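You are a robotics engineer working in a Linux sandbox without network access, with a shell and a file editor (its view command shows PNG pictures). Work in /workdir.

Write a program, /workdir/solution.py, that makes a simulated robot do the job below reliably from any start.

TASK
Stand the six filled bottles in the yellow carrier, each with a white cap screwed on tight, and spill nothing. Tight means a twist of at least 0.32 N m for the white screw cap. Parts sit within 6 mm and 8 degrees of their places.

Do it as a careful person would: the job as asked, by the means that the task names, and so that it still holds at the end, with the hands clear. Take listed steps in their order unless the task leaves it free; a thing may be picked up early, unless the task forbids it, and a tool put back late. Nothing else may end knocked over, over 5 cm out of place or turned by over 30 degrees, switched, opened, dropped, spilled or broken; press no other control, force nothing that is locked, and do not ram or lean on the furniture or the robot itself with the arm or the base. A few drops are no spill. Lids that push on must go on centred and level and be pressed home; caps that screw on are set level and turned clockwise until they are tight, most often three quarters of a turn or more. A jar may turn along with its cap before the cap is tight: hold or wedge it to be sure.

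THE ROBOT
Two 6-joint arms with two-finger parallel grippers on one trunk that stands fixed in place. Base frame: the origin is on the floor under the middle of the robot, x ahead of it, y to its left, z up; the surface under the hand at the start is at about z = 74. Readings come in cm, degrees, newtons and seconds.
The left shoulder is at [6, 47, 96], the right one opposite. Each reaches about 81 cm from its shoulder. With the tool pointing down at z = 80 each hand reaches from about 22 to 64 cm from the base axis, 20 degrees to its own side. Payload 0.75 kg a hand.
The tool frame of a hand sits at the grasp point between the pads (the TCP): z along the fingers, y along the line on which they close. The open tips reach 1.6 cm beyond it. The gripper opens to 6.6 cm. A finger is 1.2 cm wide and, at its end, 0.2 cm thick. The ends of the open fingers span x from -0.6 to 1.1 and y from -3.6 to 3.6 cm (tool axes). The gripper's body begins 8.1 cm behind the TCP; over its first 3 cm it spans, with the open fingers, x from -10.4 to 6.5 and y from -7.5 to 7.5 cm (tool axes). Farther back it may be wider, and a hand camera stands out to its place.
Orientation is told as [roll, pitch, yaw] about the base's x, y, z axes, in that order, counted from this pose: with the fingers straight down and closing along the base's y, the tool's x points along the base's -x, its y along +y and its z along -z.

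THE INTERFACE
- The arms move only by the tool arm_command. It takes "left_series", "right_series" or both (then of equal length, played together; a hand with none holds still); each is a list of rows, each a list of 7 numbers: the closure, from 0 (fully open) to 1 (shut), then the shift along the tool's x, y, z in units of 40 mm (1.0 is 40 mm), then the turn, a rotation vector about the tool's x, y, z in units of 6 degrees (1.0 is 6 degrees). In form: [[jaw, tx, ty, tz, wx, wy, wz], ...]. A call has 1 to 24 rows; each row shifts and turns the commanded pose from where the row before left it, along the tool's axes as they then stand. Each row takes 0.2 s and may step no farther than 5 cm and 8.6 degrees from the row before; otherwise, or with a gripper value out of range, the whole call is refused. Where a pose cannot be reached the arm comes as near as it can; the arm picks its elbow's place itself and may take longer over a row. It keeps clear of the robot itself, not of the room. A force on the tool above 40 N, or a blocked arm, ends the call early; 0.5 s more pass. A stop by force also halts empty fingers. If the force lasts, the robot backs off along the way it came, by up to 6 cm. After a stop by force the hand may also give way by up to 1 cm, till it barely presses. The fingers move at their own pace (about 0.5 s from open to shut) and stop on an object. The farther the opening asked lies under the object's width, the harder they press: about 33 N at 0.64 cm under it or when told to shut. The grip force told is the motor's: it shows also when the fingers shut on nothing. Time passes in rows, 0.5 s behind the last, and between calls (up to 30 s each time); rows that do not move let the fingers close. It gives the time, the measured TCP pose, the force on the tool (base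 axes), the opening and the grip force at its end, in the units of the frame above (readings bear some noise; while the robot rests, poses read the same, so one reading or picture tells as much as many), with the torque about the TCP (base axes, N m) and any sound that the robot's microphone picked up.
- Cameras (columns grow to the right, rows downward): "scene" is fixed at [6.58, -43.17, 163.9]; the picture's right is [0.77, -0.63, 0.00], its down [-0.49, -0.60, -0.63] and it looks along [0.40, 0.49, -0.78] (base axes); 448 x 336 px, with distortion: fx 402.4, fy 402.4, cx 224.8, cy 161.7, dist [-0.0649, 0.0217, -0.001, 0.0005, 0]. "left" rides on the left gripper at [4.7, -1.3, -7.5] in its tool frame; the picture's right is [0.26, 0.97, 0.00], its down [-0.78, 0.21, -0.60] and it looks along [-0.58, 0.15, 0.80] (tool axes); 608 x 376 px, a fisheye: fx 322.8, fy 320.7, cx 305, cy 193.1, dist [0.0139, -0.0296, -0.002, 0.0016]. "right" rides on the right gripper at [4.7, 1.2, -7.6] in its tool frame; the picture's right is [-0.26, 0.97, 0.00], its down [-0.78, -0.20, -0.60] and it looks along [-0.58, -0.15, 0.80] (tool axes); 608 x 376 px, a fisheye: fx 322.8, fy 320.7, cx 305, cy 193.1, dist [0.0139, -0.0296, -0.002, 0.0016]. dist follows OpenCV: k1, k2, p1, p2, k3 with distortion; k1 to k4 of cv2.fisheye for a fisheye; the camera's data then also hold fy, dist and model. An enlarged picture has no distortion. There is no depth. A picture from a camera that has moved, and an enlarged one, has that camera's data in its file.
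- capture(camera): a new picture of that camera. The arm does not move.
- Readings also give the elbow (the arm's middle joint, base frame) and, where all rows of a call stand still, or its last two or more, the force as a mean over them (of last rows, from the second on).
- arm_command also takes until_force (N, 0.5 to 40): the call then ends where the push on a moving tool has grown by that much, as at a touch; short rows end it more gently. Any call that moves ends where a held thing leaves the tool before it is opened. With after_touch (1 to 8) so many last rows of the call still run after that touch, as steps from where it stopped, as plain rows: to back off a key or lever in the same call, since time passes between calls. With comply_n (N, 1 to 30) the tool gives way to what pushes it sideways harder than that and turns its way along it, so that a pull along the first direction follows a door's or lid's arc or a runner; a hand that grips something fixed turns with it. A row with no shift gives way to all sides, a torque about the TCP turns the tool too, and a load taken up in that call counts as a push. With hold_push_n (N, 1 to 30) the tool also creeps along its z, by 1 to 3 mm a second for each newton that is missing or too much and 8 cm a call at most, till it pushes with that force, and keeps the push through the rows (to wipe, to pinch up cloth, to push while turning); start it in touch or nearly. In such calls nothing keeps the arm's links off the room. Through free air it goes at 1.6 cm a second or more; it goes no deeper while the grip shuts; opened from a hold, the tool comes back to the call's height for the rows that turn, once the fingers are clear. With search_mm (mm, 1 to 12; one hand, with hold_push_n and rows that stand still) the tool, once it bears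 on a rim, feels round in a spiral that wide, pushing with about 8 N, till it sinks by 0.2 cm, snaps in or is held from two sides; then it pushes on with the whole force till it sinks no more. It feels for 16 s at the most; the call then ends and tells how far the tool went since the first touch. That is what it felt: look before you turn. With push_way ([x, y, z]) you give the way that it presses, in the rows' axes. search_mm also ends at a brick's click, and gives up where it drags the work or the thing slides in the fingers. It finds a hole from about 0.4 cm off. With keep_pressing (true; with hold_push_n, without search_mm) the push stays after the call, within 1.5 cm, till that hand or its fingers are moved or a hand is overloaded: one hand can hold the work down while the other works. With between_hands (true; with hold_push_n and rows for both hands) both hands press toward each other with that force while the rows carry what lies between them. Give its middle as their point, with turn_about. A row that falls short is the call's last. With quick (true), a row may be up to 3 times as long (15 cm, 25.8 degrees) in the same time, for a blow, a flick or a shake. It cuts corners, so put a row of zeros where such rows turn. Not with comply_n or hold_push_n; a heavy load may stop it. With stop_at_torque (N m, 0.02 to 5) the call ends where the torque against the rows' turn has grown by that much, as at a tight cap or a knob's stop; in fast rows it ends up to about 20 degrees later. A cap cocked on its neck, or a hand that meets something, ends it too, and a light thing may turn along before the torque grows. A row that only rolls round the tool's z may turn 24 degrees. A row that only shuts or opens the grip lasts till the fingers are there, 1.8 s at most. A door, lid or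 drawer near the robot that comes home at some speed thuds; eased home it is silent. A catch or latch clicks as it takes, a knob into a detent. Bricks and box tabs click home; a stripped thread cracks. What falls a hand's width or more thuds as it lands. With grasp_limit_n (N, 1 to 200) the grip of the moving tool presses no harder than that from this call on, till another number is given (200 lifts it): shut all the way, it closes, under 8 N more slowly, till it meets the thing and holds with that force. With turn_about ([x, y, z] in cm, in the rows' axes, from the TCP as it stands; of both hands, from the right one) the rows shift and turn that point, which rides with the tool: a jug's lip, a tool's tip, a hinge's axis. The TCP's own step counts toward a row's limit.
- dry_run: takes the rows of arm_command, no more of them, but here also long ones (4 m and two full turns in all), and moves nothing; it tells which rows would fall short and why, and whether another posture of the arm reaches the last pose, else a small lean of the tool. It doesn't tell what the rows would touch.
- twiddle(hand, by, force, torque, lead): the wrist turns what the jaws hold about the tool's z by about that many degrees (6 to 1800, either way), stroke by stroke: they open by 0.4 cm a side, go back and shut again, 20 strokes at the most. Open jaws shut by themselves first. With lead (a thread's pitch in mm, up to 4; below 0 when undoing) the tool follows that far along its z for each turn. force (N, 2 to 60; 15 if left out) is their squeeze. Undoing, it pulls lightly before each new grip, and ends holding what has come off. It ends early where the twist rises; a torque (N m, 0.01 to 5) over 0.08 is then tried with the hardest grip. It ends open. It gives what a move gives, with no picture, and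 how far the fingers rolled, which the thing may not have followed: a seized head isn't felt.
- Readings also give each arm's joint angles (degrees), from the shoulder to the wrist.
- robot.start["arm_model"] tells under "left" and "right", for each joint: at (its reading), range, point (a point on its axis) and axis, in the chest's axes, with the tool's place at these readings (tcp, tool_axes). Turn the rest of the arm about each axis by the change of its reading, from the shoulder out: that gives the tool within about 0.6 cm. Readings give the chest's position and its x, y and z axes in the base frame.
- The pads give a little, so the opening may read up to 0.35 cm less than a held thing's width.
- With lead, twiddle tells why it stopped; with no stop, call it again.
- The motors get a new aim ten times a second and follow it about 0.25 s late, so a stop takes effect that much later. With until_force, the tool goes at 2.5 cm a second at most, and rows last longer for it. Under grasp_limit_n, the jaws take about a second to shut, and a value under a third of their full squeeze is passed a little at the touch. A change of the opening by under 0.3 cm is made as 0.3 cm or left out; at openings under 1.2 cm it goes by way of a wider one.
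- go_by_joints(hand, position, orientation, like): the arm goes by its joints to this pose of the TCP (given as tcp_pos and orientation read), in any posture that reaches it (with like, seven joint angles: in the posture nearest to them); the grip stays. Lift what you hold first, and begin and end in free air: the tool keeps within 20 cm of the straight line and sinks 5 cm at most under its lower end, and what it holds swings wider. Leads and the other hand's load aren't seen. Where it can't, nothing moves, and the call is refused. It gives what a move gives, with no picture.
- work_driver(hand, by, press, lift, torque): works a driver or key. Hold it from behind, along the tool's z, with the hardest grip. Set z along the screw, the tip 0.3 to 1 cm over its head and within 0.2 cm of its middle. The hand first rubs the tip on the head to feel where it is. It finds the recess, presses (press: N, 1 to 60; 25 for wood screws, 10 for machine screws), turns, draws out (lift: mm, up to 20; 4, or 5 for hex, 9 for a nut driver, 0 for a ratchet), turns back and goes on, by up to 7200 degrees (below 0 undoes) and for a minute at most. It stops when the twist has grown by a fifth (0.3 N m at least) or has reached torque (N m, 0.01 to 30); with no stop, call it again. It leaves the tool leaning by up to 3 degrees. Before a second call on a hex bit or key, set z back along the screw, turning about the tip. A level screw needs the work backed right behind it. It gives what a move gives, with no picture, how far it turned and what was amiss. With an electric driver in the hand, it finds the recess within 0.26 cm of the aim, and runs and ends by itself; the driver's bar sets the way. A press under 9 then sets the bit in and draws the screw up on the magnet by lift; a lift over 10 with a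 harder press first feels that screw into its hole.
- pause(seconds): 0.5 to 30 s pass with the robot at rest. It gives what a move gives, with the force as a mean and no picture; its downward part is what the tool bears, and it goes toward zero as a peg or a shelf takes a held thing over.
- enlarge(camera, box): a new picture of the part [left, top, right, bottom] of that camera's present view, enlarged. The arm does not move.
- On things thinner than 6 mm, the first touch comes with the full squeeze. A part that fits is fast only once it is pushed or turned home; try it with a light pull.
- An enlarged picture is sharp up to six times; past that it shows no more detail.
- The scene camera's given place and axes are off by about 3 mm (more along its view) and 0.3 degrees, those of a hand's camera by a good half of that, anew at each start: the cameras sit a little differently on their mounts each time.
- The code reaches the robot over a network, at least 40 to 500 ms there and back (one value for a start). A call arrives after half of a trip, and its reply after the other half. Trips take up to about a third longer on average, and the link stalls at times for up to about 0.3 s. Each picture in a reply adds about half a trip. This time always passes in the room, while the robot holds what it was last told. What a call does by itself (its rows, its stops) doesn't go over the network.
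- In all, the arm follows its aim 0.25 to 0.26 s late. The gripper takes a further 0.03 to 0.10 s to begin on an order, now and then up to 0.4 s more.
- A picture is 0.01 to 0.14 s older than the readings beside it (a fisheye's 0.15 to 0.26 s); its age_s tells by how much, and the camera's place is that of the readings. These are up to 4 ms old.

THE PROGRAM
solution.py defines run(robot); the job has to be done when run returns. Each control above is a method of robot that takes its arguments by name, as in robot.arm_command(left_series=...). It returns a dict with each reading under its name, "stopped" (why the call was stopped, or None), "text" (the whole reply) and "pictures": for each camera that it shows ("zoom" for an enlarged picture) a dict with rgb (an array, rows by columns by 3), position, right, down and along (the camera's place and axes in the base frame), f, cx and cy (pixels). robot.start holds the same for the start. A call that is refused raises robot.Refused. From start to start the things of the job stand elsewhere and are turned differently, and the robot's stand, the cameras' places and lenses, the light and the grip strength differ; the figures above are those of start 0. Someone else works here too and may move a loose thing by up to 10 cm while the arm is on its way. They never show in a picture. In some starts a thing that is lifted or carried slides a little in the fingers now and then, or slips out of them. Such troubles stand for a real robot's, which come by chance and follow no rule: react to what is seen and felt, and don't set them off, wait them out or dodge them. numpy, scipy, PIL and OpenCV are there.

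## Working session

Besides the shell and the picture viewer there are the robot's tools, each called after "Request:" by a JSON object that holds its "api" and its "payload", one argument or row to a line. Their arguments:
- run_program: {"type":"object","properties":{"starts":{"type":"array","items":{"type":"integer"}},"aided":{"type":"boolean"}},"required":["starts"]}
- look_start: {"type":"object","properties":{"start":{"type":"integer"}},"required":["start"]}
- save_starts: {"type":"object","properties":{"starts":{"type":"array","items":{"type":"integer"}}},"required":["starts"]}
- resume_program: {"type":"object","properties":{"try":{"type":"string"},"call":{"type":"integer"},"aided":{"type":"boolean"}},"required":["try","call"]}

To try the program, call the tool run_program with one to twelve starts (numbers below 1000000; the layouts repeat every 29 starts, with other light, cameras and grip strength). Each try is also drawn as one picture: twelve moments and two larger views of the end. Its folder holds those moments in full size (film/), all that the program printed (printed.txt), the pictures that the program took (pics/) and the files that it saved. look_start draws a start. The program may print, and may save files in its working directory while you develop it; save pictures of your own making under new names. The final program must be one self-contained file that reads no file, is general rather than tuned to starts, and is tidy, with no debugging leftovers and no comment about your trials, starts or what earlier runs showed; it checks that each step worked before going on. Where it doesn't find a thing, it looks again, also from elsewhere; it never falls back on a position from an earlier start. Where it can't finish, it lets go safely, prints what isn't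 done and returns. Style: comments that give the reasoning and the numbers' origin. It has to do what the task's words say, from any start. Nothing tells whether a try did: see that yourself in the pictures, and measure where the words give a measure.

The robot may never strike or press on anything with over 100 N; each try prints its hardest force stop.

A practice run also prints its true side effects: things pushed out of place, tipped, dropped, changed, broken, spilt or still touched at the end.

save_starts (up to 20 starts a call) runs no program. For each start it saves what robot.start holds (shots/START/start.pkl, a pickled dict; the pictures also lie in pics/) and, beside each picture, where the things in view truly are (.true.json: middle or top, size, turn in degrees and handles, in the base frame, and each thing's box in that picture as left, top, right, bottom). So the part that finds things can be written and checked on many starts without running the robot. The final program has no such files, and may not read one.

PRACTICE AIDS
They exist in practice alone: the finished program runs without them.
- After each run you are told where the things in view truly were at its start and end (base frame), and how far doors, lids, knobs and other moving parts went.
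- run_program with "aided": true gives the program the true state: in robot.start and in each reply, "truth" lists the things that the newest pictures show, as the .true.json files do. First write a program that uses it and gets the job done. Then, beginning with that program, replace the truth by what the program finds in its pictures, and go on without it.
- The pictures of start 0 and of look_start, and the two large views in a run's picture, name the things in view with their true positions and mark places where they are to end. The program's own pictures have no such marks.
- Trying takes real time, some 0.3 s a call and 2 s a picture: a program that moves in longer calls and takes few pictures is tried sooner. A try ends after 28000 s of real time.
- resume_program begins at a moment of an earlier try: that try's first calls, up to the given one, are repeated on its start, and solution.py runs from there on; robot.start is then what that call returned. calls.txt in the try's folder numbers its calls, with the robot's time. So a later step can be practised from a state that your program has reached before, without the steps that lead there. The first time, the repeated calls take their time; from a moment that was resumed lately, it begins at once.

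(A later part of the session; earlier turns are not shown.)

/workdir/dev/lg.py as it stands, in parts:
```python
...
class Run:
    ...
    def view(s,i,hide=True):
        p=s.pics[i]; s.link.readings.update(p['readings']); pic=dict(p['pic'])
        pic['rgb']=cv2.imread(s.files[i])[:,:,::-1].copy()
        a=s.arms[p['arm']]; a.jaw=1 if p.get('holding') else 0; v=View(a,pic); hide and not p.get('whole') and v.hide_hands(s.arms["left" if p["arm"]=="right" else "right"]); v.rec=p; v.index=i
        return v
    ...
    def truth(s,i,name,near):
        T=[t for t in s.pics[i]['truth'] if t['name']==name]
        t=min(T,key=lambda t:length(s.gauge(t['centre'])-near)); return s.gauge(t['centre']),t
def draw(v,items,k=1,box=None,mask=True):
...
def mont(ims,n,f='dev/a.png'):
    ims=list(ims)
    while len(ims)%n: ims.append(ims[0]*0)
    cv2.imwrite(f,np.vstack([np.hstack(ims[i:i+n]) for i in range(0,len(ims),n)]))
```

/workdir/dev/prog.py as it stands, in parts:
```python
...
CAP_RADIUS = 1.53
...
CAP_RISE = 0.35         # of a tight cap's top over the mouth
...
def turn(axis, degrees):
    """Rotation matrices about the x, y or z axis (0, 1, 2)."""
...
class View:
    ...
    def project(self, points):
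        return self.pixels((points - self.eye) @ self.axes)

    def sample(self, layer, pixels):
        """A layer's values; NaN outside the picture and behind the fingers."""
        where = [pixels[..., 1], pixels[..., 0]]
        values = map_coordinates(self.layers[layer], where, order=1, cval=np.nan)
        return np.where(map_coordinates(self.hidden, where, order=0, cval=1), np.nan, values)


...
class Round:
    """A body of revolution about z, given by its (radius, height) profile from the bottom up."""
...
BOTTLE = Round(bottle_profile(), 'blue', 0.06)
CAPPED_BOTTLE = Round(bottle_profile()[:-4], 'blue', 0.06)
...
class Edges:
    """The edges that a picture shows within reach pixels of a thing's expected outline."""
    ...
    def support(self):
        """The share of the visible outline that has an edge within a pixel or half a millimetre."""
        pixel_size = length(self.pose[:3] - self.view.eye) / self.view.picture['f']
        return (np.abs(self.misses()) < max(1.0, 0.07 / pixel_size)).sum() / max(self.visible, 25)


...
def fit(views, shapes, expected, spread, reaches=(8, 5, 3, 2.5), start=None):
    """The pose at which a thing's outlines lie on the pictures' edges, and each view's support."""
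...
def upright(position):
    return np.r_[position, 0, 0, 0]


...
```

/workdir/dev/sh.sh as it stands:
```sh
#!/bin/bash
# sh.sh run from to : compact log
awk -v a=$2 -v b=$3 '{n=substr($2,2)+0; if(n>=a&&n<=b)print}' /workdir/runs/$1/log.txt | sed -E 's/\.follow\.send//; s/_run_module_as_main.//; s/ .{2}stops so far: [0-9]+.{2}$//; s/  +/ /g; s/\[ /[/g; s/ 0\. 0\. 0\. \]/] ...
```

```bash
cd /workdir; cat dev/src/f_job.py
```

```text
# ----------------------------------------------------------------------------------- the job

# Places of the right hand's camera and its roll; the left hand's are the mirror image. The first
# set turns every joint widely while the carrier stays in sight, as the calibration needs.
CARRIER_VIEWS = [((22, -5, 114), 0), ((24, 6, 116), 50), ((21, 4, 118), 150), ((26, -24, 118), 140),
                 ((40, -20, 116), 30), ((30, -31, 116), -100), ((54, -39, 116), -110)]
SIDE_VIEWS = [(30, -44, 126), (22, -18, 126), (32, -12, 121)]

BOTTLE_SQUEEZE = 17     # holds over 0.5 N m at the waist; the thin wall gives way at about 25 N
CAP_SQUEEZE = 200       # no limit
TIGHT_TWIST = 0.48      # N m: half again the 0.32 asked for, as the reading includes friction
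LOAD_SAG = 1.1          # how far a hand sinks under a full bottle


class Job:
    def __init__(self, robot):
        self.link = Link(robot)
        self.arms = [Arm(self.link, 'right'), Arm(self.link, 'left')]
        self.world = None
        self.capped = []        # the capped bottles outside the carrier
        self.tight = False      # whether the cap last put on was felt to be tight
        self.filled = set()     # the cells that hold a bottle

    def other(self, arm):
        return self.arms[arm is self.arms[0]]

    # ---- getting about

    def travel(self, arm, goal):
        """Up, across above everything, and down to goal."""
        start, end = overhead(arm, arm.joints), overhead(arm, goal)
        for extra in (0, 5, 10, 18, 30):
            if lowest(arm, raised(between(start, end, 24), extra)).min() > CEILING - 0.5:
                break
        arm.glide(raised(start, extra), raised(end, extra), goal)

    def park(self, arm, roll=PARKED[5]):
        self.travel(arm, np.r_[PARKED[:5], roll])

    def let_go(self, arm, gap):
        """Open and draw the fingers back along the tool."""
        arm.open(gap)
        position, axes = arm.pose()
        arm.line(position - STAND_OFF * axes[:, 2], axes)

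    def approach(self, arm, position, axes, gap=None):
        """Stop short of a grip and give the picture from there. It looks before it goes down, too."""
        near = arm.solve(position - STAND_OFF * axes[:, 2], axes)
        above = overhead(arm, near)
        self.travel(arm, above)
        if gap:
            arm.open(gap)
        if near[1] - above[1] > 4:
            self.check(self.look(arm))
        arm.glide(near, step=2.5)
        return self.check(self.look(arm))

    # ---- looking

    def look(self, arm, whole=False):
        self.link.call('pause', seconds=0.5)    # a picture is up to 0.26 s old
        view = View(arm, self.link.call('capture', camera=arm.name)['pictures'][arm.name])
        if not whole:
            view.hide_hands(self.other(arm))
        return view

    def look_from(self, arm, eye, target, roll=0):
        """A list with the view from eye (mirrored for the left hand); empty if that is out of reach."""
        joints = arm.aimed_at(np.multiply(eye, [1, arm.sign, 1]), target, arm.sign * roll)
        if not usable(joints):
            return []
        self.travel(arm, joints)
        return [self.look(arm)]

    def look_over(self, arm, target):
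        """A view from the arm's own side and from about 45 degrees above."""
        for back, aside in ((22, 18), (14, 26), (24, 6)):
            eye = max(target[0] - back, 20), min(arm.sign * target[1] - aside, 4), 116
            for view in self.look_from(arm, eye, target):
                return view
        raise Trouble(f'the {arm.name} hand cannot look at {np.round(target)}')

    def check(self, view):
        """Stop if a bottle that this picture should show is not there."""
        blue, seen = blueness([view], np.reshape(self.world.bottles, (-1, 3)))
        if ((seen > 0.4) & (blue < 0.45)).any():
            raise Trouble('a bottle is not where it was')
        return view

    def sweep(self, arm, carrier):
        """Views of the arm's side of the table and of the strip in front of the carrier."""
        side = carrier[0] - 4, np.clip(carrier[1] - 23 * arm.sign, -32, 32), 82
        views = [view for eye in SIDE_VIEWS for view in self.look_from(arm, eye, side)]
        return views + self.look_from(arm, (22, -5, 120), (carrier[0] - 12, carrier[1], 76))

    def circle(self, arm, carrier):
        return [view for eye, roll in CARRIER_VIEWS for view in self.look_from(arm, eye, carrier[:3] + 5 * Z, roll)]

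    def calibrate(self):
        """Calibrate both arms and take stock."""
        for arm in self.arms:
            self.park(arm)
        views, carrier = [], upright([48, 0, BOARD_TOP])     # only where to look first
        for arm in self.arms:
            for eye, roll in CARRIER_VIEWS:
                views += self.look_from(arm, eye, carrier[:3] + 5 * Z, roll)
                spotted = spot_carrier(views)
                carrier = carrier if spotted is None else spotted
            views += self.sweep(arm, carrier)
            self.park(arm)
        carrier, board, support = calibrate(self.arms, views, carrier)
        if np.median(support) < 0.4:
            raise Trouble('the carrier is not found')
        self.world = World(carrier, board, [], [])
        if not self.take_stock(views):
            self.survey()

    def survey(self):
        """Find everything anew; from more sides as long as something is missing."""
        views = []
        for arm in self.arms:
            if not arm.holding:
                arm.open()
            self.park(arm)
        for tour in (self.sweep, self.circle):
            for arm in self.arms:
                views += tour(arm, self.world.carrier)
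                self.park(arm)
            if self.take_stock(views):
                return

    def take_stock(self, views):
        """Renew the world from these views, and tell whether all twelve things are accounted for."""
        carrier, board = find_carrier(views, self.world.carrier), self.world.board
        bottles, caps = find_things(views, carrier, board, self.world.unstowed(), self.world.caps)
        self.capped = [bottle for bottle in bottles if has_cap(views, bottle)]
        self.world = World(carrier, board, bottles, caps)
        cells = self.world.cells()
        self.filled |= {i for i, cell in enumerate(cells) if has_cap(views, cell)}
        self.world.bottles += [cells[i] for i in self.filled]
        elsewhere = len(self.capped) + len(self.filled) + sum(arm.holding for arm in self.arms)
        return len(self.world.bottles) == len(caps) + elsewhere == 6

    # ---- caps

    def take_cap(self, grip):
        arm, axes = grip.arm, grip.axes
        view = self.approach(arm, cap_grip(grip.thing, axes), axes, CAP_GAP)
        pose, support = fit([view], [CAP], upright(grip.thing), [1, 1, 0, 0, 0, 0], (14, 8, 4, 2.5))
        if support[0] < 0.4:
            raise Trouble('the cap is not where it was')
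        position = cap_grip(pose[:3], axes)
        arm.line(position - 1.5 * axes[:, 2], axes)
        arm.line(position, axes, 0.8)
        arm.settle(position, axes, 0.12, 0.15)
        arm.shut(CAP_SQUEEZE)
        if abs(arm.gap - 3.0) < 0.3:
            self.world = self.world.moved(grip.thing)
            arm.line(position - STAND_OFF * axes[:, 2], axes, 1.0)
        if abs(arm.gap - 3.0) >= 0.3:
            self.let_go(arm, CAP_GAP)
            raise Trouble('the cap is not in the fingers')

    def put_cap(self, grip):
        arm, axes = grip.arm, grip.axes
        position = cap_grip(grip.thing, axes)
        self.approach(arm, position, axes)
        arm.line(position + Z, axes)
        arm.line(position, axes, 0.5)
        self.let_go(arm, CAP_GAP)
        self.park(arm)

    # ---- carrying

    def carry(self, plan):
        """Take a bottle by its neck or its cap and stand it at the plan's goal."""
        arm, bottle = plan.arm, plan.bottle
        capped = any(bottle is other for other in self.capped)
        axes = arm.chain(plan.path[0])[1]
        view = self.approach(arm, top_grip(bottle, axes), axes, NECK_GAP)
        pose, support = fit([view], [CAPPED_BOTTLE if capped else BOTTLE], upright(bottle),
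                            [0.3, 0.3, 0, 0, 0, 0], (14, 8, 4, 2.5))
        if support[0] < 0.15:
            raise Trouble('the bottle is not where it was')
        position = top_grip(pose[:3], axes)
        arm.line(position, axes, 1.2)
        arm.settle(position, axes)
        arm.shut(CAP_SQUEEZE if capped else BOTTLE_SQUEEZE)
        if abs(arm.gap - (3.0 if capped else 2.55)) > 0.3:
            self.let_go(arm, NECK_GAP)
            raise Trouble('the bottle is not in the fingers')
        self.world = self.world.moved(bottle)
        try:
            lifted = arm.chain(plan.path[0])[0]
            arm.line(lifted + LOAD_SAG * Z, axes, 0.8)
            arm.settle(lifted, axes, 0.3, 0.4)
            arm.follow(plan.path)
            if box_distance(plan.goal[:2], self.world.carrier, CARRIER_SIZE) < 0:
                self.lower_into_cell(plan)
            else:
                axes = arm.chain(plan.path[-1])[1]
                self.set_down(arm, top_grip(plan.goal, axes), axes)
        except Trouble:
            self.bring_back(plan, position)
            raise
        self.world.bottles.append(plan.goal)
        self.let_go(arm, NECK_GAP)

    def set_down(self, arm, position, axes):
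        """Lower the held bottle till the ground bears it: the hand then stays up though told to sink."""
        arm.line(position + 0.8 * Z, axes, 0.8)
        arm.settle(position + 0.8 * Z, axes, 0.25, 0.4)
        arm.line(position - LOAD_SAG * Z, axes, 0.4)
        if not arm.holding:
            raise Trouble('the bottle has slipped out')
        if arm.pose()[0][2] - position[2] > 1.5:
            raise Trouble('something is under the bottle')

    def bring_back(self, plan, position):
        """After a trouble, return along the way that was clear and leave the bottle where it stood."""
        arm = plan.arm
        if arm.holding:
            positions, axes = arm.chain(plan.path)[:2]
            nearest = length((positions - arm.pose()[0])[:, :2]).argmin()
            arm.line(positions[nearest], axes[nearest], 0.8)
            arm.settle(positions[nearest], axes[nearest], 0.3, 0.4)
            arm.follow(plan.path[nearest::-1])
            self.set_down(arm, position, axes[0])
        self.let_go(arm, NECK_GAP)

    def aim_at_cell(self, plan):
        """With the other hand's camera: where the TCP belongs over the cell, and how the foot hangs."""
        arm, carrier = plan.arm, self.world.carrier
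        position, axes = arm.pose()
        mouth = position - top_grip(np.zeros(3), axes)
        view = self.look_over(self.other(arm), plan.goal - 13 * Z)
        seen, support = fit([view], [CARRIER], carrier, [0.4, 0.4, 0, 0, 0, 1], (6, 4, 2.5))
        if support[0] < 0.25:
            raise Trouble('the carrier is not where it was')
        cell = placed(seen, (plan.goal - carrier[:3]) @ rotation(carrier[3:]))
        pose, support = fit([view], [CAPPED_BOTTLE], upright(mouth), [0.15, 0.15, 0.15, 1, 1, 0], (12, 7, 4, 2.5))
        if support[0] < 0.2:
            raise Trouble('the bottle does not hang as it should')
        foot = placed(pose, -BOTTLE_HEIGHT * Z)
        return position + (cell - pose[:3]), (foot - pose[:3]) * [1, 1, 0]

    def lower_into_cell(self, plan):
        """Bring the foot over the cell and lower it in stages, feeling for the rim and the dividers."""
        arm = plan.arm
        over, axes = arm.chain(plan.path[-1])[:2]
        for _ in range(3):
            arm.settle(over, axes, 0.25, 0.3)
            home, hang = self.aim_at_cell(plan)
            entry = np.r_[(home - hang)[:2], over[2]]
            arm.settle(entry, axes, 0.15, 0.3)
            for depth in (3.5, 7.0):
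                arm.line(entry - depth * Z, axes, 0.6)
                if arm.pose()[0][2] > entry[2] - depth + 0.9:
                    break
            else:
                return self.set_down(arm, home, axes)
            arm.line(entry, axes, 0.8)
        raise Trouble('the bottle does not go into the cell')

    # ---- capping

    def hold(self, grip):
        """Take the bottle by its waist without shifting it, and give the place of its mouth."""
        arm, axes = grip.arm, grip.axes
        shape = CAPPED_BOTTLE if any(grip.thing is other for other in self.capped) else BOTTLE
        view = self.check(self.look_over(arm, grip.thing - 10 * Z))
        pose, support = fit([view], [shape], upright(grip.thing), [1, 1, 0, 0, 0, 0], (12, 7, 4, 2.5))
        if support[0] < 0.3:
            raise Trouble('the bottle is not where it was')
        view = self.approach(arm, waist_grip(pose[:3]), axes, FULL_GAP)
        pose, support = fit([view], [shape], pose, [0.15, 0.15, 0, 0, 0, 0], (14, 8, 4, 2.5))
        if support[0] < 0.1:
            raise Trouble('the bottle is not where it was')
        position = waist_grip(pose[:3])
        arm.settle(position - STAND_OFF * axes[:, 2], axes, 0.25, 0.4)
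        arm.line(position, axes, 1.0)
        arm.settle(position, axes, 0.15, 0.3)
        arm.shut(BOTTLE_SQUEEZE)
        if not 4.3 < arm.gap < 5.6:
            raise Trouble('the bottle is not in the fingers')
        return pose[:3]

    def set_cap(self, arm, mouth, axes):
        """Press the held cap onto the neck; give the mouth's height and the cap's top in the tool frame."""
        for _ in range(3):
            # From here the camera sees the mouth just past the held cap.
            beside = mouth - axes @ [2.0, 0, 6.0]
            self.travel(arm, arm.solve(beside, axes))
            arm.settle(beside, axes, 0.25, 0.4)
            if not arm.holding:
                raise Trouble('the cap has slipped out')
            view = self.look(arm, whole=True)
            position, now = arm.pose()
            pose, support = fit([view], [BORE], upright(mouth), [0.5, 0.5, 0, 0, 0, 0], (16, 10, 6, 4, 2.5))
            if support[0] < 0.3:
                raise Trouble('the open mouth is not seen')
            mouth = pose[:3]
            cap, cap_support = fit([view], [HELD_CAP], upright(position + 0.48 * now[:, 2]),
                                   [0.15, 0.15, 0.05, 0, 0, 0], (12, 8, 5, 3, 2.5))
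            top = (cap[:3] - position) @ now
            level = mouth + CAP_HEIGHT * Z - axes @ top      # the TCP with the cap's rim at the mouth
            arm.line(level + 1.5 * Z, axes, 1.0)
            arm.line(level + 0.6 * Z, axes, 0.5)
            arm.settle(level + 0.6 * Z, axes, 0.09, 0.25, top)
            arm.line(level - 0.2 * Z, axes, 0.3)
            for feeling in ({}, {'search_mm': 3}):
                arm.rest(8, hold_push_n=5, **feeling)
                if level[2] - arm.pose()[0][2] > 0.4:        # it sinks 0.75 cm before it meets the thread
                    return mouth, top
            arm.line(level + 3 * Z, axes, 1.0)
        raise Trouble('the cap does not go onto the neck')

    def twist(self, capper):
        """The torque on the cap, as both hands feel it."""
        return (capper.reading('torque')[2] - self.other(capper).reading('torque')[2]) / 2

    def roll(self, arm, degrees, step, **options):
        """Roll the tool clockwise (seen from above); give how far it went and whether it was stopped."""
        before, rows = arm.joints[5], int(abs(degrees) / step) + 1
        stopped = arm.send(np.tile([0, 0, 0, 0, 0, degrees / rows / 6], (rows, 1)), **options)
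        return arm.sign * (arm.joints[5] - before), stopped

    def wind_back(self, arm, degrees):
        """Let go of the cap, roll back and take it again at the same place."""
        position = arm.pose()[0]
        arm.open(CAP_GAP)
        self.roll(arm, -degrees, 22)
        axes = tool_axes(bearing(-arm.pose()[1][:, 0]))
        arm.settle(position, axes, 0.12, 0.15)
        arm.shut(CAP_SQUEEZE)
        if abs(arm.gap - 3.0) > 0.3:
            raise Trouble('the cap is not in the fingers')
        return arm.pose()[0][2] - position[2]

    def screw(self, arm, mouth, top):
        """Turn the cap in strokes till it seats, then in small steps till it is tight."""
        turned, over_top = 0, top[2]
        while turned < 900:
            free = 165 - arm.sign * arm.joints[5]
            if free < 50:
                over_top += self.wind_back(arm, 240)
                continue
            # A stop takes effect 0.25 s late, so the turn slows where the seat may come.
            stroke, step = (min(free, 240 - turned), 12) if turned < 220 else (min(free, 140), 6)
            went, stopped = self.roll(arm, stroke, step, hold_push_n=5, stop_at_torque=0.15)
            turned += went
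            if not stopped:
                continue
            if 165 - arm.sign * arm.joints[5] < 50:
                over_top += self.wind_back(arm, 120)
            twists = []
            while len(twists) < 16 and max(twists + [0]) < TIGHT_TWIST:
                arm.send([[0, 0, 0, 0, 0, 0.5], [0] * 6, [0] * 6])
                twists.append(self.twist(arm))
                if len(twists) > 5 and max(twists) < 0.15:
                    break
            if max(twists) > 0.15:
                break
            turned += 3 * len(twists)
        else:
            raise Trouble('the cap does not take the thread')
        if arm.pose()[0][2] - over_top - mouth[2] > CAP_RISE + 0.45:
            raise Trouble('the cap is cocked')
        if max(twists) < 0.4:
            raise Trouble('the cap slips before it is tight')

    def cap_bottle(self, plan):
        capper, holder, bottle = plan.capper, plan.hold.arm, plan.hold.thing
        # Rolled this far back, the wrist has over 300 degrees left for the first stroke.
        axes = tool_axes(bearing(bottle - capper.shoulder) + 150)
        if plan.pick:
            self.take_cap(plan.pick)
            self.park(capper, -150 * capper.sign)
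        try:
            mouth = self.hold(plan.hold)
            try:
                mouth, top = self.set_cap(capper, mouth, axes) if plan.pick else self.regrip_cap(capper, mouth, axes)
                try:
                    self.screw(capper, mouth, top)
                finally:
                    self.let_go(capper, CAP_GAP)
            finally:
                self.park(capper)
        finally:
            if holder.jaw:
                self.let_go(holder, FULL_GAP)
            self.park(holder)
        mouth = np.r_[mouth[:2], bottle[2]]
        self.world, self.capped, self.tight = self.world.moved(bottle, mouth), [mouth], True

    def regrip_cap(self, arm, mouth, axes):
        """Take hold of a cap that already sits on the neck."""
        view = self.approach(arm, mouth + Z, axes, CAP_GAP)
        pose, support = fit([view], [CAP], upright(mouth + 0.6 * Z), [0.5, 0.5, 0.3, 0, 0, 0], (14, 8, 4, 2.5))
        if support[0] < 0.4:
            raise Trouble('the cap is not on the neck')
        position = pose[:3] + 0.5 * Z
        arm.line(position, axes, 1.0)
        arm.settle(position, axes, 0.12, 0.15)
        arm.shut(CAP_SQUEEZE)
        return mouth, np.array([0, 0, arm.pose()[0][2] - pose[2]])

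    # ---- the whole

    def stow(self):
        for margin in MARGINS:
            plan = plan_stowing(self.world, self.arms, self.capped[0], margin)
            if plan:
                self.carry(plan)
                self.filled.add(length(self.world.cells() - plan.goal).argmin())
                self.capped, self.tight = [], False
                return True
        return False

    def step(self):
        """Do the next thing that the table calls for."""
        for arm in self.arms:
            if arm.holding:
                return self.put_cap(plan_cap_return(self.world, arm))
        if self.capped and self.tight and self.stow():
            return
        bottles, capped = self.capped[:1] or self.world.unstowed(), bool(self.capped)
        for margin in MARGINS:
            plan = plan_round(self.world, self.arms, bottles, capped, margin)
            if plan:
                carry, capping = plan
                if carry:
                    self.carry(carry)
                    self.park(carry.arm)
                    self.capped = [carry.goal] if capped else []
                if not (capped and self.tight):
                    self.cap_bottle(capping)
                self.stow()
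                return
            grips = plan_cap_move(self.world, self.arms, bottles, capped, margin)
            if grips:
                self.take_cap(grips[0])
                return self.put_cap(grips[1])
        raise Trouble('no way to go on is found')

    def work(self):
        self.calibrate()
        troubles = 0
        while len(self.filled) < 6 and troubles < 4:
            try:
                self.step()
            except Trouble as trouble:
                print('Looking again:', trouble)
                troubles += 1
            self.survey()


def run(robot):
    Job(robot).work()
```

```bash
cd /workdir; ls runs | tail -12; grep -hE "TROUBLE|>>" runs/013_start7/log.txt | cut -c1-150 | head -40
```

```text
013_start3
013_start7
014_start1
014_start10
014_start13
014_start3
015_start1
015_start10
015_start13
015_start22
015_start3
015_start42
 156.5 #72   >> step
 156.5 #72   >> carry [42.6 22.  98.4] [42.  19.2 98.4]
 199.1 #89   >> cap_bottle
 199.1 #89   >> take_cap [28.3 15.3 76.4]
 222.7 #103  >> hold [42.  19.2 98.4]
 244.1 #117  >> set_cap
 256.5 #127  >> screw
 312.7 #158  >> stow
 312.7 #158  >> carry [42.3 19.4 98.4] [48.   3.1 98.9]
 319.2 #163  TROUBLE carry the bottle is not where it was
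 319.2 #163  TROUBLE stow the bottle is not where it was
 319.2 #163  TROUBLE step the bottle is not where it was
 319.2 #163  >> survey
 481.9 #238  >> step
 481.9 #238  >> stow
 481.9 #238  >> carry [41.  18.5 98.4] [48.   3.1 98.9]
 512.8 #250  >> aim_at_cell [41.  18.5 98.4] [48.   3.1 98.9]
 527.1 #260  >> survey
 692.3 #335  >> step
 692.3 #335  >> carry [49.3 13.3 98.4] [44.2 15.2 98.4]
 729.8 #353  >> cap_bottle
 729.8 #353  >> take_cap [35.7 22.7 76.4]
 755.4 #366  >> hold [44.2 15.2 98.4]
 771.3 #376  TROUBLE hold a bottle is not where it was
 780.0 #378  TROUBLE cap_bottle a bottle is not where it was
 780.0 #378  TROUBLE step a bottle is not where it was
 780.0 #378  >> survey
 938.7 #451  >> step
 938.7 #451  >> put_cap [25.1  2.9 76.4]
```

```bash
cd /workdir; dev/sh.sh 013_start7 117 158 260
```

```text
 244.1 #117 TRUTH held bottle [42.38 19.4 86.7 ] top 98.4 tilt 0 yaw 92.0 | ew cap [35.68 22.69 75.7 ] top 76.3 tilt 0 yaw -106.0
 244.1 #117 >> set_cap
 247.1 #118 glide l 10 p [41.82 21.11 103.47] z [-0.01 0.01 -1. ] q [37. 16.8 72.8 -3. 89.8 146.6] F [-2.3 1.3 -1.5] Tz 0.01 0.02 gap 3.0 33.3
 248.0 #119 line l 1 p [41.77 21.15 104.4 ] z [0. -0. -1.] q [37. 15.9 72.4 -3.1 90. 146.6] F [1.7 -0.4 -0.3] Tz -0.01 0.08 gap 3.0 32.8
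 249.2 #121 LOOK 26 cap_bottle.set_cap left
 249.2 #121 FIT cap_bottle.set_cap BORE [42.28 19.38 98.4] moved [-0.07 0.06 0.] sup [0.82] bottle [42.38 19.4 86.7 ] top 98.4 tilt 0 yaw 92.0
 249.2 #121 FIT cap_bottle.set_cap HELD_CAP [41.72 20.99 103.91] moved [-0.04 -0.17 -0.04] sup [0.55] ew cap [41.88 21.1 103.3 ] top 104.0 tilt 1 yaw 84.0
 251.0 #122 line l 4 p [42.19 19.64 101.73] z [-0.01 0.01 -1. ] q [38.2 19.2 72.6 -3.1 87.3 148. ] F [-1.1 0.8 0. ] Tz 0.0 0.01 gap 3.0 33.0
 252.1 #123 line l 2 p [42.42 19.47 100.9 ] z [0.01 -0. -1. ] q [38.3 19.1 74.3 -3.2 84.7 147.7] F [2.9 -2.5 0.3] Tz 0.0 0.07 gap 3.0 33.3
 252.9 #124 line l 1 p [42.35 19.55 100.86] z [0. -0. -1.] q [38.1 19. 74.5 -2.9 84.7 147.6] F [2. -1.6 -0.1] Tz -0.03 0.03 gap 3.0 32.9
 254.2 #125 line l 3 p [42.32 19.59 100.27] z [0. -0.01 -1. ] q [38.1 19. 75.7 -2.9 83.5 148. ] F [0.5 -0.5 1.2] Tz -0.02 0.04 gap 3.0 33.1
 256.5 #126 set_cap.rest.send l 8 {'hold_push_n': 5} p [42.29 19.53 99.49] z [0. -0. -1.] q [38.2 19.2 76.9 -3. 82.1 147.9] F [-1.6 0.7 1.5] Tz 0.04 -0.01 gap 3.0 33.2
 256.5 #127 TRUTH set bottle [42.38 19.4 86.7 ] top 98.4 tilt 0 yaw 92.0 | ew cap [42.38 19.4 98.3 ] top 99.0 tilt 0 yaw 84.0
 256.5 #127 >> screw
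 261.7 #128 screw.roll.send l 21 {'hold_push_n': 5, 'stop_at_torque': 0.15} p [42.32 19.21 99.27] z [0.01 -0.01 -1. ] q [38.5 19.3 77.2 -3.1 81.3 -91.6] F [-0.6 -0.8 7.5] Tz 0.07 -0.09 gap 3.0 33.3
 265.0 #129 screw.roll.send l 13 {'hold_push_n': 5, 'stop_at_torque': 0.15} p [42.28 19.33 99.19] z [0. -0.01 -1. ] q [38.3 19.3 77.2 -2.8 81.5 -165.1] F [-0.7 0.3 1.8] Tz 0.05 -0.15 gap 3.0 33.1
 266.1 #130 open.rest.send l 1 p [42.33 19.4 99.14] z [0.01 -0. -1. ] q [38.4 19.4 77.2 -3.2 81.5 -165.1] F [0. 0.2 0.1] Tz -0.02 -0.05 gap 4.59 0.0
 269.0 #131 wind_back.roll.send l 11 p [42.27 19.57 98.93] z [-0. 0.01 -1. ] q [38.3 19.7 77.2 -3.2 82. 74.2] F [0.2 0.6 0.6] Tz -0.03 -0.02 gap 4.59 0.1
 269.9 #132 line l 1 p [42.29 19.43 99.14] z [-0.01 -0. -1. ] q [38.3 19.7 76.8 -2.9 82.2 74.6] F [-1.5 2.1 -0.4] Tz 0.0 -0.05 gap 4.59 0.1
 271.1 #133 shut.rest.send l 2 {'grasp_limit_n': 200} p [42.3 19.37 99.23] z [-0.01 -0. -1. ] q [38.3 19.8 76.5 -2.9 82.4 74.7] F [-2.3 1.8 -0.4] Tz -0.02 -0.03 gap 3.03 33.1
 273.2 #134 screw.roll.send l 24 {'hold_push_n': 5, 'stop_at_torque': 0.15} p [42.41 19.29 99.18] z [0. -0.01 -1. ] q [38.4 19.7 76.8 -3. 81.7 44.7] F [-2.1 1.1 -0.1] Tz -0.33 0.24 gap 3.03 32.7 ['stopped in row 7 (left hand): the torque grew by the amount ask
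 274.5 #135 cap_bottle.screw.send l 3 p [42.41 19.29 99.19] z [0.01 -0. -1. ] q [38.4 19.6 76.8 -3.1 81.7 44.1] F [0. -0.2 -0.9] Tz 0.06 -0.08 gap 3.03 33.0
 275.8 #136 cap_bottle.screw.send l 3 p [42.42 19.28 99.18] z [0. -0.01 -1. ] q [38.4 19.7 76.7 -3. 81.7 43.1] F [-0.8 -0.6 1.6] Tz 0.31 -0.29 gap 3.03 33.1
 277.0 #137 cap_bottle.screw.send l 3 p [42.46 19.24 99.18] z [0.01 -0.01 -1. ] q [38.4 19.6 76.8 -3. 81.5 40.4] F [-0.2 -1.3 3.6] Tz 0.35 -0.31 gap 3.03 33.2
 278.8 #138 cap_bottle.screw.send l 3 p [42.38 19.22 99.18] z [0. -0.01 -1. ] q [38.4 19.6 76.8 -2.8 81.6 36.6] F [0.1 -1. 1.9] Tz 0.28 -0.23 gap 3.03 33.1
 280.1 #139 cap_bottle.screw.send l 3 p [42.4 19.21 99.18] z [0.01 -0.01 -1. ] q [38.4 19.6 76.9 -2.9 81.5 34.5] F [0.5 -1. 2.5] Tz 0.42 -0.31 gap 3.03 33.4
 281.4 #140 cap_bottle.screw.send l 3 p [42.41 19.21 99.18] z [0. -0.01 -1. ] q [38.4 19.7 76.8 -2.9 81.6 31.8] F [-0.9 -1. -0.4] Tz 0.44 -0.34 gap 3.03 33.0
 282.7 #141 cap_bottle.screw.send l 3 p [42.42 19.23 99.18] z [0.01 -0.01 -1. ] q [38.4 19.6 76.9 -3. 81.5 28.5] F [-1.2 -0.6 -0.2] Tz 0.35 -0.34 gap 3.0 33.2
 284.0 #142 cap_bottle.screw.send l 3 p [42.42 19.24 99.19] z [0. -0.01 -1. ] q [38.3 19.7 76.7 -2.8 81.7 25.5] F [0.7 -0.8 0. ] Tz 0.42 -0.39 gap 3.0 33.1
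 285.3 #143 cap_bottle.screw.send l 3 p [42.45 19.21 99.19] z [0. -0.01 -1. ] q [38.3 19.7 76.6 -2.8 81.7 23.3] F [-0.7 -1.2 0.5] Tz 0.5 -0.39 gap 3.0 33.2
 286.6 #144 cap_bottle.screw.send l 3 p [42.42 19.17 99.18] z [0. -0.01 -1. ] q [38.4 19.7 76.7 -2.8 81.6 19.3] F [0.2 -1.7 3. ] Tz 0.4 -0.29 gap 3.0 33.0
 287.9 #145 cap_bottle.screw.send l 3 p [42.35 19.13 99.2 ] z [0.01 -0.01 -1. ] q [38.6 19.6 76.8 -3. 81.6 16.7] F [-2.2 -0.7 -0.9] Tz 0.38 -0.33 gap 3.0 33.2
 289.2 #146 cap_bottle.screw.send l 3 p [42.33 19.12 99.21] z [0. -0.01 -1. ] q [38.5 19.6 76.8 -2.8 81.6 13.7] F [-2.1 0.7 0.6] Tz 0.44 -0.4 gap 3.0 33.4
 290.4 #147 cap_bottle.screw.send l 3 p [42.31 19.02 99.21] z [0.01 -0.01 -1. ] q [38.6 19.6 76.7 -2.8 81.5 11.2] F [-0.2 -1.6 0.9] Tz 0.5 -0.45 gap 3.0 32.5
 292.4 #148 cap_bottle.screw.send l 3 p [42.27 18.93 99.22] z [0.01 -0.01 -1. ] q [38.8 19.7 76.6 -2.9 81.6 6.9] F [-1.3 -1.3 1.7] Tz 0.26 -0.27 gap 3.0 32.9
 293.6 #149 cap_bottle.screw.send l 3 p [42.25 18.91 99.24] z [0.01 -0.01 -1. ] q [38.8 19.7 76.6 -2.8 81.6 4. ] F [-1.6 -0.9 0.2] Tz 0.26 -0.36 gap 3.0 33.1
 295.4 #150 cap_bottle.screw.send l 3 p [42.22 18.86 99.24] z [0.01 -0.01 -1. ] q [38.9 19.7 76.6 -2.9 81.5 1.1] F [-0.3 -2. 2.2] Tz 0.31 -0.24 gap 3.0 33.2
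 295.4 #151 TRUTH screwed bottle [41.79 18.9 86.8 ] top 98.6 tilt 2 yaw 70.0 | ew cap [42.19 19. 98.1 ] top 98.9 tilt 2 yaw 70.0
 296.8 #152 open.rest.send l 1 p [42.49 19.23 99.23] z [0.01 -0.01 -1. ] q [38.3 19.7 76.6 -2.9 81.6 -1.1] F [0.1 -0.5 1. ] Tz 0.03 -0.02 gap 4.59 0.0
 298.5 #153 line l 5 p [42.3 19.37 105.37] z [0.01 -0.01 -1. ] q [38.3 18.8 66.3 -3. 92.6 -1.4] F [-3.5 1.3 -1.5] Tz 0.03 0.04 gap 4.59 0.1
 301.2 #154 glide l 10 p [29.96 40.14 122.6 ] z [0.31 -0.13 -0.94] q [14.8 -25.7 84.7 -0. 100.2 15. ] F [1.5 -0.3 1.8] Tz 0.01 0.05 gap 4.59 0.1
 302.3 #155 open.rest.send r 1 p [42.38 19.3 88.68] z [0.75 0.64 -0.17] q [67.6 65.8 44.9 -106.1 28.6 117.6] F [0.3 0.1 -0.1] Tz -0.05 -0.02 gap 6.59 0.1
 304.0 #156 line r 5 p [37.96 15.31 88.37] z [0.75 0.63 -0.19] q [70.4 53.7 69.9 -119.3 35.7 135. ] F [1.4 4.5 -1.6] Tz 0.01 -0.03 gap 6.59 0.0
 309.4 #157 glide r 24 p [48.47 -31.75 122.09] z [0.8 -0.34 -0.5 ] q [39. -1.7 80.2 -51.5 72.2 67.8] F [1.8 0.8 0.8] Tz 0.07 -0.01 gap 6.59 0.1
 312.7 #158 glide r 13 p [29.32 -41.33 122.38] z [0.35 0.07 -0.93] q [14.4 -27.9 86.4 0.5 99.6 15.1] F [1.3 0.3 1.6] Tz -0.02 -0.02 gap 6.59 0.1
 312.7 #158 >> stow
 312.7 #158 >> carry [42.3 19.4 98.4] [48. 3.1 98.9]
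```

```bash
cd /workdir; grep -hE "CHECK|LOOK" runs/013_start7/log.txt | grep -B1 CHECK | grep -v '^--' | paste - - | sed -E 's/  +/ /g' | cut -c1-170; grep -h "FIT.*carry" runs/01[345]_*/log.txt | sed -E 's/  +/ /g' | cut -c1-200
```

```text
 179.1 #77 LOOK 20 _run_module_as_main.carry.approach left	 179.1 #77 CHECK [1. 0.95 0.95 1. 0.82] [0.63 0.3 0.67 0.44 0.41]
 204.3 #93 LOOK 21 cap_bottle.take_cap.approach left	 204.3 #93 CHECK [0.97 0.9 0.91 0.97 0.94 0.96] [0.52 0.33 0.96 0.52 0.44 0.89]
 208.5 #96 LOOK 22 cap_bottle.take_cap.approach left	 208.5 #96 CHECK [1.] [0.22]
 227.6 #106 LOOK 23 hold.look_over.look_from right	 227.6 #106 CHECK [0.91 0.84 0.92] [0.89 1. 1. ]
 235.2 #110 LOOK 24 cap_bottle.hold.approach right	 235.2 #110 CHECK [] []
 239.4 #113 LOOK 25 cap_bottle.hold.approach right	 239.4 #113 CHECK [0.93 0.83 1. ] [0.52 0.67 0.56]
 319.2 #163 LOOK 27 stow.carry.approach left	 319.2 #163 CHECK [0.59 0.75 0.89 0.86] [0.44 0.44 0.67 0.26]
 497.9 #243 LOOK 48 stow.carry.approach left	 497.9 #243 CHECK [0.78 0.93 0.94 0.97 0.33] [0.52 0.63 0.78 0.59 0.33]
 709.5 #340 LOOK 70 _run_module_as_main.carry.approach left	 709.5 #340 CHECK [0.88] [0.59]
 735.5 #357 LOOK 71 cap_bottle.take_cap.approach left	 735.5 #357 CHECK [0.81 0.92 0.59 0.82] [0.44 0.44 0.93 0.67]
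 739.9 #360 LOOK 72 cap_bottle.take_cap.approach left	 739.9 #360 CHECK [1.] [0.22]
 760.5 #369 LOOK 73 hold.look_over.look_from right	 760.5 #369 CHECK [0.92 0.97 0. 0.6 0.86] [0.48 1. 0.3 0.85 1. ]
 767.2 #373 LOOK 74 cap_bottle.hold.approach right	 767.2 #373 CHECK [] []
 771.3 #376 LOOK 75 cap_bottle.hold.approach right	 771.3 #376 CHECK [0.92 0.37 1. ] [0.41 0.52 0.56]
 954.8 #455 LOOK 96 _run_module_as_main.put_cap.approach left	 954.8 #455 CHECK [1.] [0.67]
 959.2 #458 LOOK 97 _run_module_as_main.put_cap.approach left	 959.2 #458 CHECK [] []
 176.0 #81 FIT _run_module_as_main.carry BOTTLE [49.24 15.6 98.4 0. 0. 0. ] moved [ 0.2 -0.38 0. 0. 0. 0. ] sup [0.51] bottle [49.12 15.99 86.7 ] top 98.4 tilt 0 yaw -90.0
 303.8 #166 FIT _run_module_as_main.stow.carry CAPPED_BOTTLE [45.4 15.1 98.4 0. 0. 0. ] moved [ 0.05 -0.43 0. 0. 0. 0. ] sup [0.38] bottle [45.32 15.19 86.7 ] top 98.4 tilt 0 yaw -99.0
 321.3 #176 FIT carry.lower_into_cell.aim_at_cell CARRIER [54.11 -3.96 75. 0. 0. -0.02] moved [-0.01 0.05 0. 0. 0. -0.03] sup [0.78] 
 321.3 #176 FIT carry.lower_into_cell.aim_at_cell CAPPED_BOTTLE [ 57.51 3.45 109.22 -0.44 -0.77 0. ] moved [-0.15 0.17 0.04 -0.44 -0.77 0. ] sup [0.67] bottle [57.82 3.3 97.5 ] top 109.2 tilt 1 yaw -9
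 194.1 #80 FIT _run_module_as_main.carry BOTTLE [48.28 16.84 98.4 0. 0. 0. ] moved [-0.1 0.12 0. 0. 0. 0. ] sup [0.42] bottle [48.46 16.69 86.7 ] top 98.4 tilt 0 yaw -4.0
 342.1 #165 FIT _run_module_as_main.stow.carry CAPPED_BOTTLE [45.92 16.16 98.4 0. 0. 0. ] moved [-0.21 0.08 0. 0. 0. 0. ] sup [0.14] bottle [46.26 16.17 86.7 ] top 98.4 tilt 0 yaw -5.0
 397.9 #199 FIT _run_module_as_main.stow.carry CAPPED_BOTTLE [45.96 16.16 98.4 0. 0. 0. ] moved [-0.19 0.01 0. 0. 0. 0. ] sup [0.12] bottle [46.26 16.17 86.7 ] top 98.4 tilt 0 yaw -5.0
 453.4 #233 FIT _run_module_as_main.stow.carry CAPPED_BOTTLE [45.8 16.18 98.4 0. 0. 0. ] moved [-0.35 0.04 0. 0. 0. 0. ] sup [0.22] bottle [46.26 16.17 86.7 ] top 98.4 tilt 0 yaw -5.0
 478.2 #248 FIT carry.lower_into_cell.aim_at_cell CARRIER [54.53 -8.71 75. 0. 0. 0.04] moved [-0.09 -0.05 0. 0. 0. -0.3 ] sup [0.7] 
 478.2 #248 FIT carry.lower_into_cell.aim_at_cell CAPPED_BOTTLE [ 58.33 -1.61 108.84 -0.99 0.9 0. ] moved [ 0.01 -0.16 -0.14 -0.99 0.9 0. ] sup [0.74] bottle [58.37 -1.75 97. ] top 108.8 tilt 2 yaw -2
 177.7 #77 FIT _run_module_as_main.carry BOTTLE [33.57 1.12 98.4 0. 0. 0. ] moved [0.05 0.05 0. 0. 0. 0. ] sup [0.49] bottle [33.53 1.09 86.7 ] top 98.4 tilt 0 yaw -154.0
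 312.7 #162 FIT _run_module_as_main.stow.carry CAPPED_BOTTLE [33.81 -5.54 98.4 0. 0. 0. ] moved [0.29 0.54 0. 0. 0. 0. ] sup [0.35] bottle [33.59 -5.42 86.7 ] top 98.4 tilt 0 yaw -167.0
 331.1 #171 FIT carry.lower_into_cell.aim_at_cell CARRIER [50.56 0.85 75. 0. 0. -0.24] moved [0.03 0.05 0. 0. 0. 0.05] sup [0.79] 
 331.1 #171 FIT carry.lower_into_cell.aim_at_cell CAPPED_BOTTLE [ 53.73 0.72 109.02 -2.03 0.2 0. ] moved [-0.4 0.14 -0.17 -2.03 0.2 0. ] sup [0.68] bottle [53.82 0.38 97.2 ] top 109.0 tilt 2 yaw -148.
 179.1 #77 FIT _run_module_as_main.carry BOTTLE [42.77 21.74 98.4 0. 0. 0. ] moved [ 0.18 -0.28 0. 0. 0. 0. ] sup [0.33] bottle [42.58 22. 86.7 ] top 98.4 tilt 0 yaw 95.0
 319.2 #163 FIT _run_module_as_main.stow.carry CAPPED_BOTTLE [42.27 18.96 98.4 0. 0. 0. ] moved [-0.01 -0.42 0. 0. 0. 0. ] sup [0.04] bottle [40.99 18.5 86.7 ] top 98.4 tilt 0 yaw 81.0
 497.9 #243 FIT _run_module_as_main.stow.carry CAPPED_BOTTLE [41.21 18.49 98.4 0. 0. 0. ] moved [ 0.22 -0. 0. 0. 0. 0. ] sup [0.54] bottle [40.99 18.5 86.7 ] top 98.4 tilt 0 yaw 81.0
 516.8 #253 FIT carry.lower_into_cell.aim_at_cell CARRIER [44.33 -4.24 75. 0. 0. -0.03] moved [ 0. -0.04 0. 0. 0. -0.1 ] sup [0.79] 
 516.8 #253 FIT carry.lower_into_cell.aim_at_cell CAPPED_BOTTLE [ 47.79 3.05 109.12 -0. -0.2 0. ] moved [-0.17 0.08 0.04 -0. -0.2 0. ] sup [0.6] bottle [47.81 3.11 97.5 ] top 109.2 tilt 0 yaw 74.0
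 709.5 #340 FIT _run_module_as_main.carry BOTTLE [49.49 13.3 98.4 0. 0. 0. ] moved [ 0.2 -0. 0. 0. 0. 0. ] sup [0.65] bottle [49.29 13.31 86.7 ] top 98.4 tilt 0 yaw -90.0
```

```bash
cd /workdir; cat > dev/u1.py <<'E'
from lg import *
R=Run('013_start7'); R2=Run('013_start10')
ims=[]
for RR,i in ((R,20),(R,27),(R,48),(R,75)):
    v=RR.view(i); f=v.rec['fits']
    ims.append(draw(v,[(globals()[x[0]],x[2]) for x in f]))
mont(ims,2)
E
PYTHONPATH=dev python dev/u1.py
```

```text
Traceback (most recent call last):
  File "/workdir/dev/u1.py", line 1, in <module>
    from lg import *
  File "/workdir/dev/lg.py", line 3, in <module>
    from prog import *
  File "/workdir/dev/prog.py", line 16, in <module>
    import cv2
ModuleNotFoundError: No module named 'cv2'
```

View /workdir/dev/a.png

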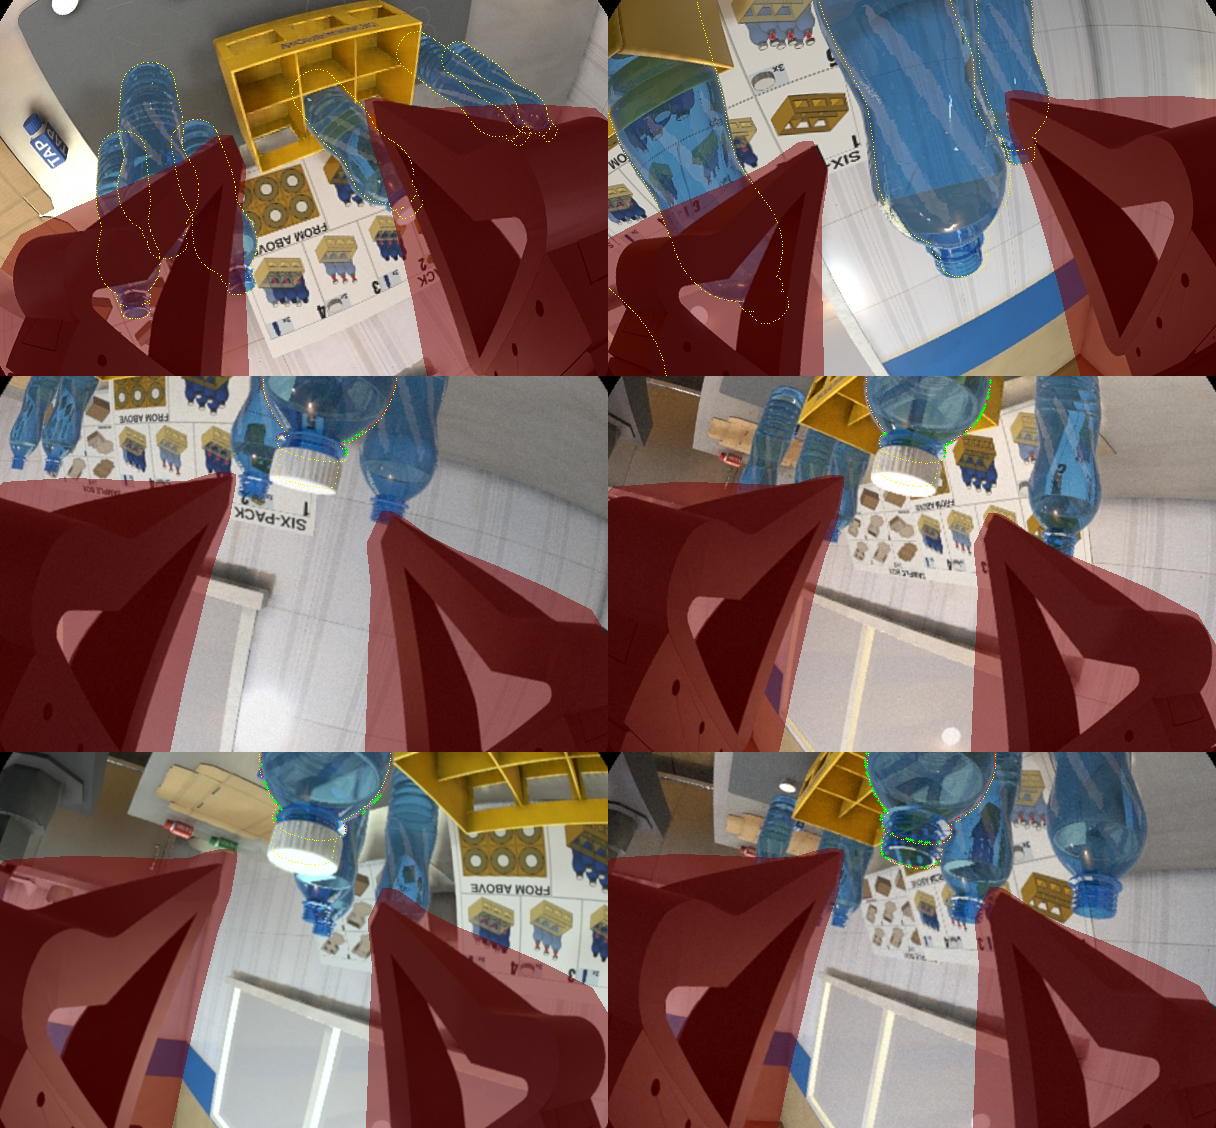

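```bash
cd /workdir; cat > dev/u1.py <<'E'
from lg import *
SC=Round(np.array([(0, CAP_RISE-0.04), (CAP_RADIUS, CAP_RISE-0.04), (CAP_RADIUS, CAP_RISE), (0, CAP_RISE)]), 'white', 0.1)
rng=np.random.default_rng(0)
for d in sorted(glob.glob('runs/013_*')):
    R=Run(d)
    for i,p in enumerate(R.pics):
        if 'carry.approach' in p['tag'] and p['fits']:
            v=R.view(i); name,exp,pose,sup=p['fits'][0]
            t=R.truth(i,'filled bottle',exp[:3]-11.7*Z)[0]; t=upright([t[0],t[1],98.4])
            shapes=[CAPPED_BOTTLE,SC] if name.startswith('CAPPED') else [BOTTLE]
            out=[]
            for k in range(4):
                e=t+np.r_[rng.normal(0,.25,2),0,0,0,0]
                q,s=fit([v],shapes,e,[.25,.25,0,0,0,0],(14,8,4,2.5)); out.append(np.r_[(q-t)[:2],[Edges(v,sh,q,2.5).support() for sh in shapes]].round(2))
            wrong=[]
            for a in range(0,360,30):
              for r in (2,4,7):
                e=t+np.r_[r*turn(2,a)[:,0],0,0,0]
                wrong.append(fit([v],shapes,e,[.25,.25,0,0,0,0],(14,8,4,2.5))[1][0])
            print(d[5:],i,name[:3],*out,'wrong',np.sort(wrong)[-3:])
R=Run('013_start7'); v=R.view(75); b=np.array(v.rec['world']['bottles']); 
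for m in b[-1:]:
    hs=np.arange(2,20.1,2.25); px=v.project(m+(hs-23.4)[:,None]*Z)
    for h,u in zip(hs,px):
        if 0<u[0]<607 and 0<u[1]<375: print(h,u.round(),v.picture['rgb'][int(u[1]),int(u[0])],v.sample('is blue',u[None]),v.sample('is yellow',u[None]))
E
python dev/u1.py
```

```text
013_start1 21 BOT [ 0.14 -0.39  0.46] [ 0.12 -0.37  0.5 ] [ 0.12 -0.37  0.49] [ 0.11 -0.36  0.48] wrong [0.2  0.22 0.38]
013_start1 28 CAP [ 0.17 -0.35  0.48  0.86] [ 0.16 -0.35  0.44  0.84] [ 0.16 -0.35  0.48  0.84] [ 0.16 -0.35  0.44  0.84] wrong [0.24 0.65 0.73]
013_start10 21 BOT [-0.18  0.15  0.42] [-0.18  0.15  0.43] [-0.19  0.16  0.46] [-0.18  0.16  0.45] wrong [0.2  0.2  0.23]
013_start10 29 CAP [-0.42 -0.    0.14  0.86] [-0.44 -0.    0.2   0.82] [-0.45  0.    0.17  0.82] [-0.45 -0.    0.17  0.84] wrong [0.2  0.22 0.23]
013_start10 38 CAP [-0.36  0.01  0.18  0.81] [-0.37  0.    0.11  0.86] [-0.39  0.    0.16  0.8 ] [-0.37  0.    0.11  0.84] wrong [0.21 0.22 0.47]
013_start10 47 CAP [-0.62  0.06  0.19  0.92] [-0.59  0.06  0.23  0.81] [-0.59  0.03  0.23  0.9 ] [-0.62  0.08  0.18  0.77] wrong [0.2  0.26 0.47]
013_start3 20 BOT [0.19 0.11 0.47] [0.06 0.04 0.43] [0.05 0.04 0.43] [0.03 0.03 0.46] wrong [0.18 0.21 0.29]
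013_start3 27 CAP [ 0.21 -0.09  0.39  0.79] [ 0.2  -0.1   0.31  0.88] [ 0.21 -0.1   0.41  0.87] [ 0.22 -0.1   0.42  0.77] wrong [0.16 0.17 0.59]
013_start7 20 BOT [ 0.19 -0.25  0.38] [ 0.2  -0.2   0.34] [ 0.22 -0.29  0.4 ] [ 0.2  -0.26  0.37] wrong [0.19 0.23 0.24]
013_start7 27 CAP [ 0.54 -0.14  0.28  0.87] [ 0.55 -0.14  0.29  0.84] [ 0.54 -0.15  0.3   0.81] [ 0.53 -0.14  0.35  0.8 ] wrong [0.19 0.58 0.6 ]
013_start7 48 CAP [ 0.46 -0.13  0.28  0.69] [ 0.46 -0.13  0.31  0.77] [ 0.45 -0.13  0.34  0.83] [ 0.46 -0.13  0.32  0.78] wrong [0.22 0.56 0.57]
013_start7 70 BOT [ 0.17 -0.01  0.68] [ 0.19 -0.01  0.69] [ 0.19 -0.02  0.67] [ 0.19 -0.01  0.67] wrong [0.22 0.24 0.28]
11.0 [300.  34.] [ 56 101 140] [1.] [0.]
13.25 [313.  83.] [ 88 120 156] [1.] [0.]
15.5 [325. 129.] [ 56 106 149] [1.] [0.]
17.75 [335. 173.] [ 60 113 159] [1.] [0.]
20.0 [344. 212.] [ 74  97 117] [1.] [0.]
```

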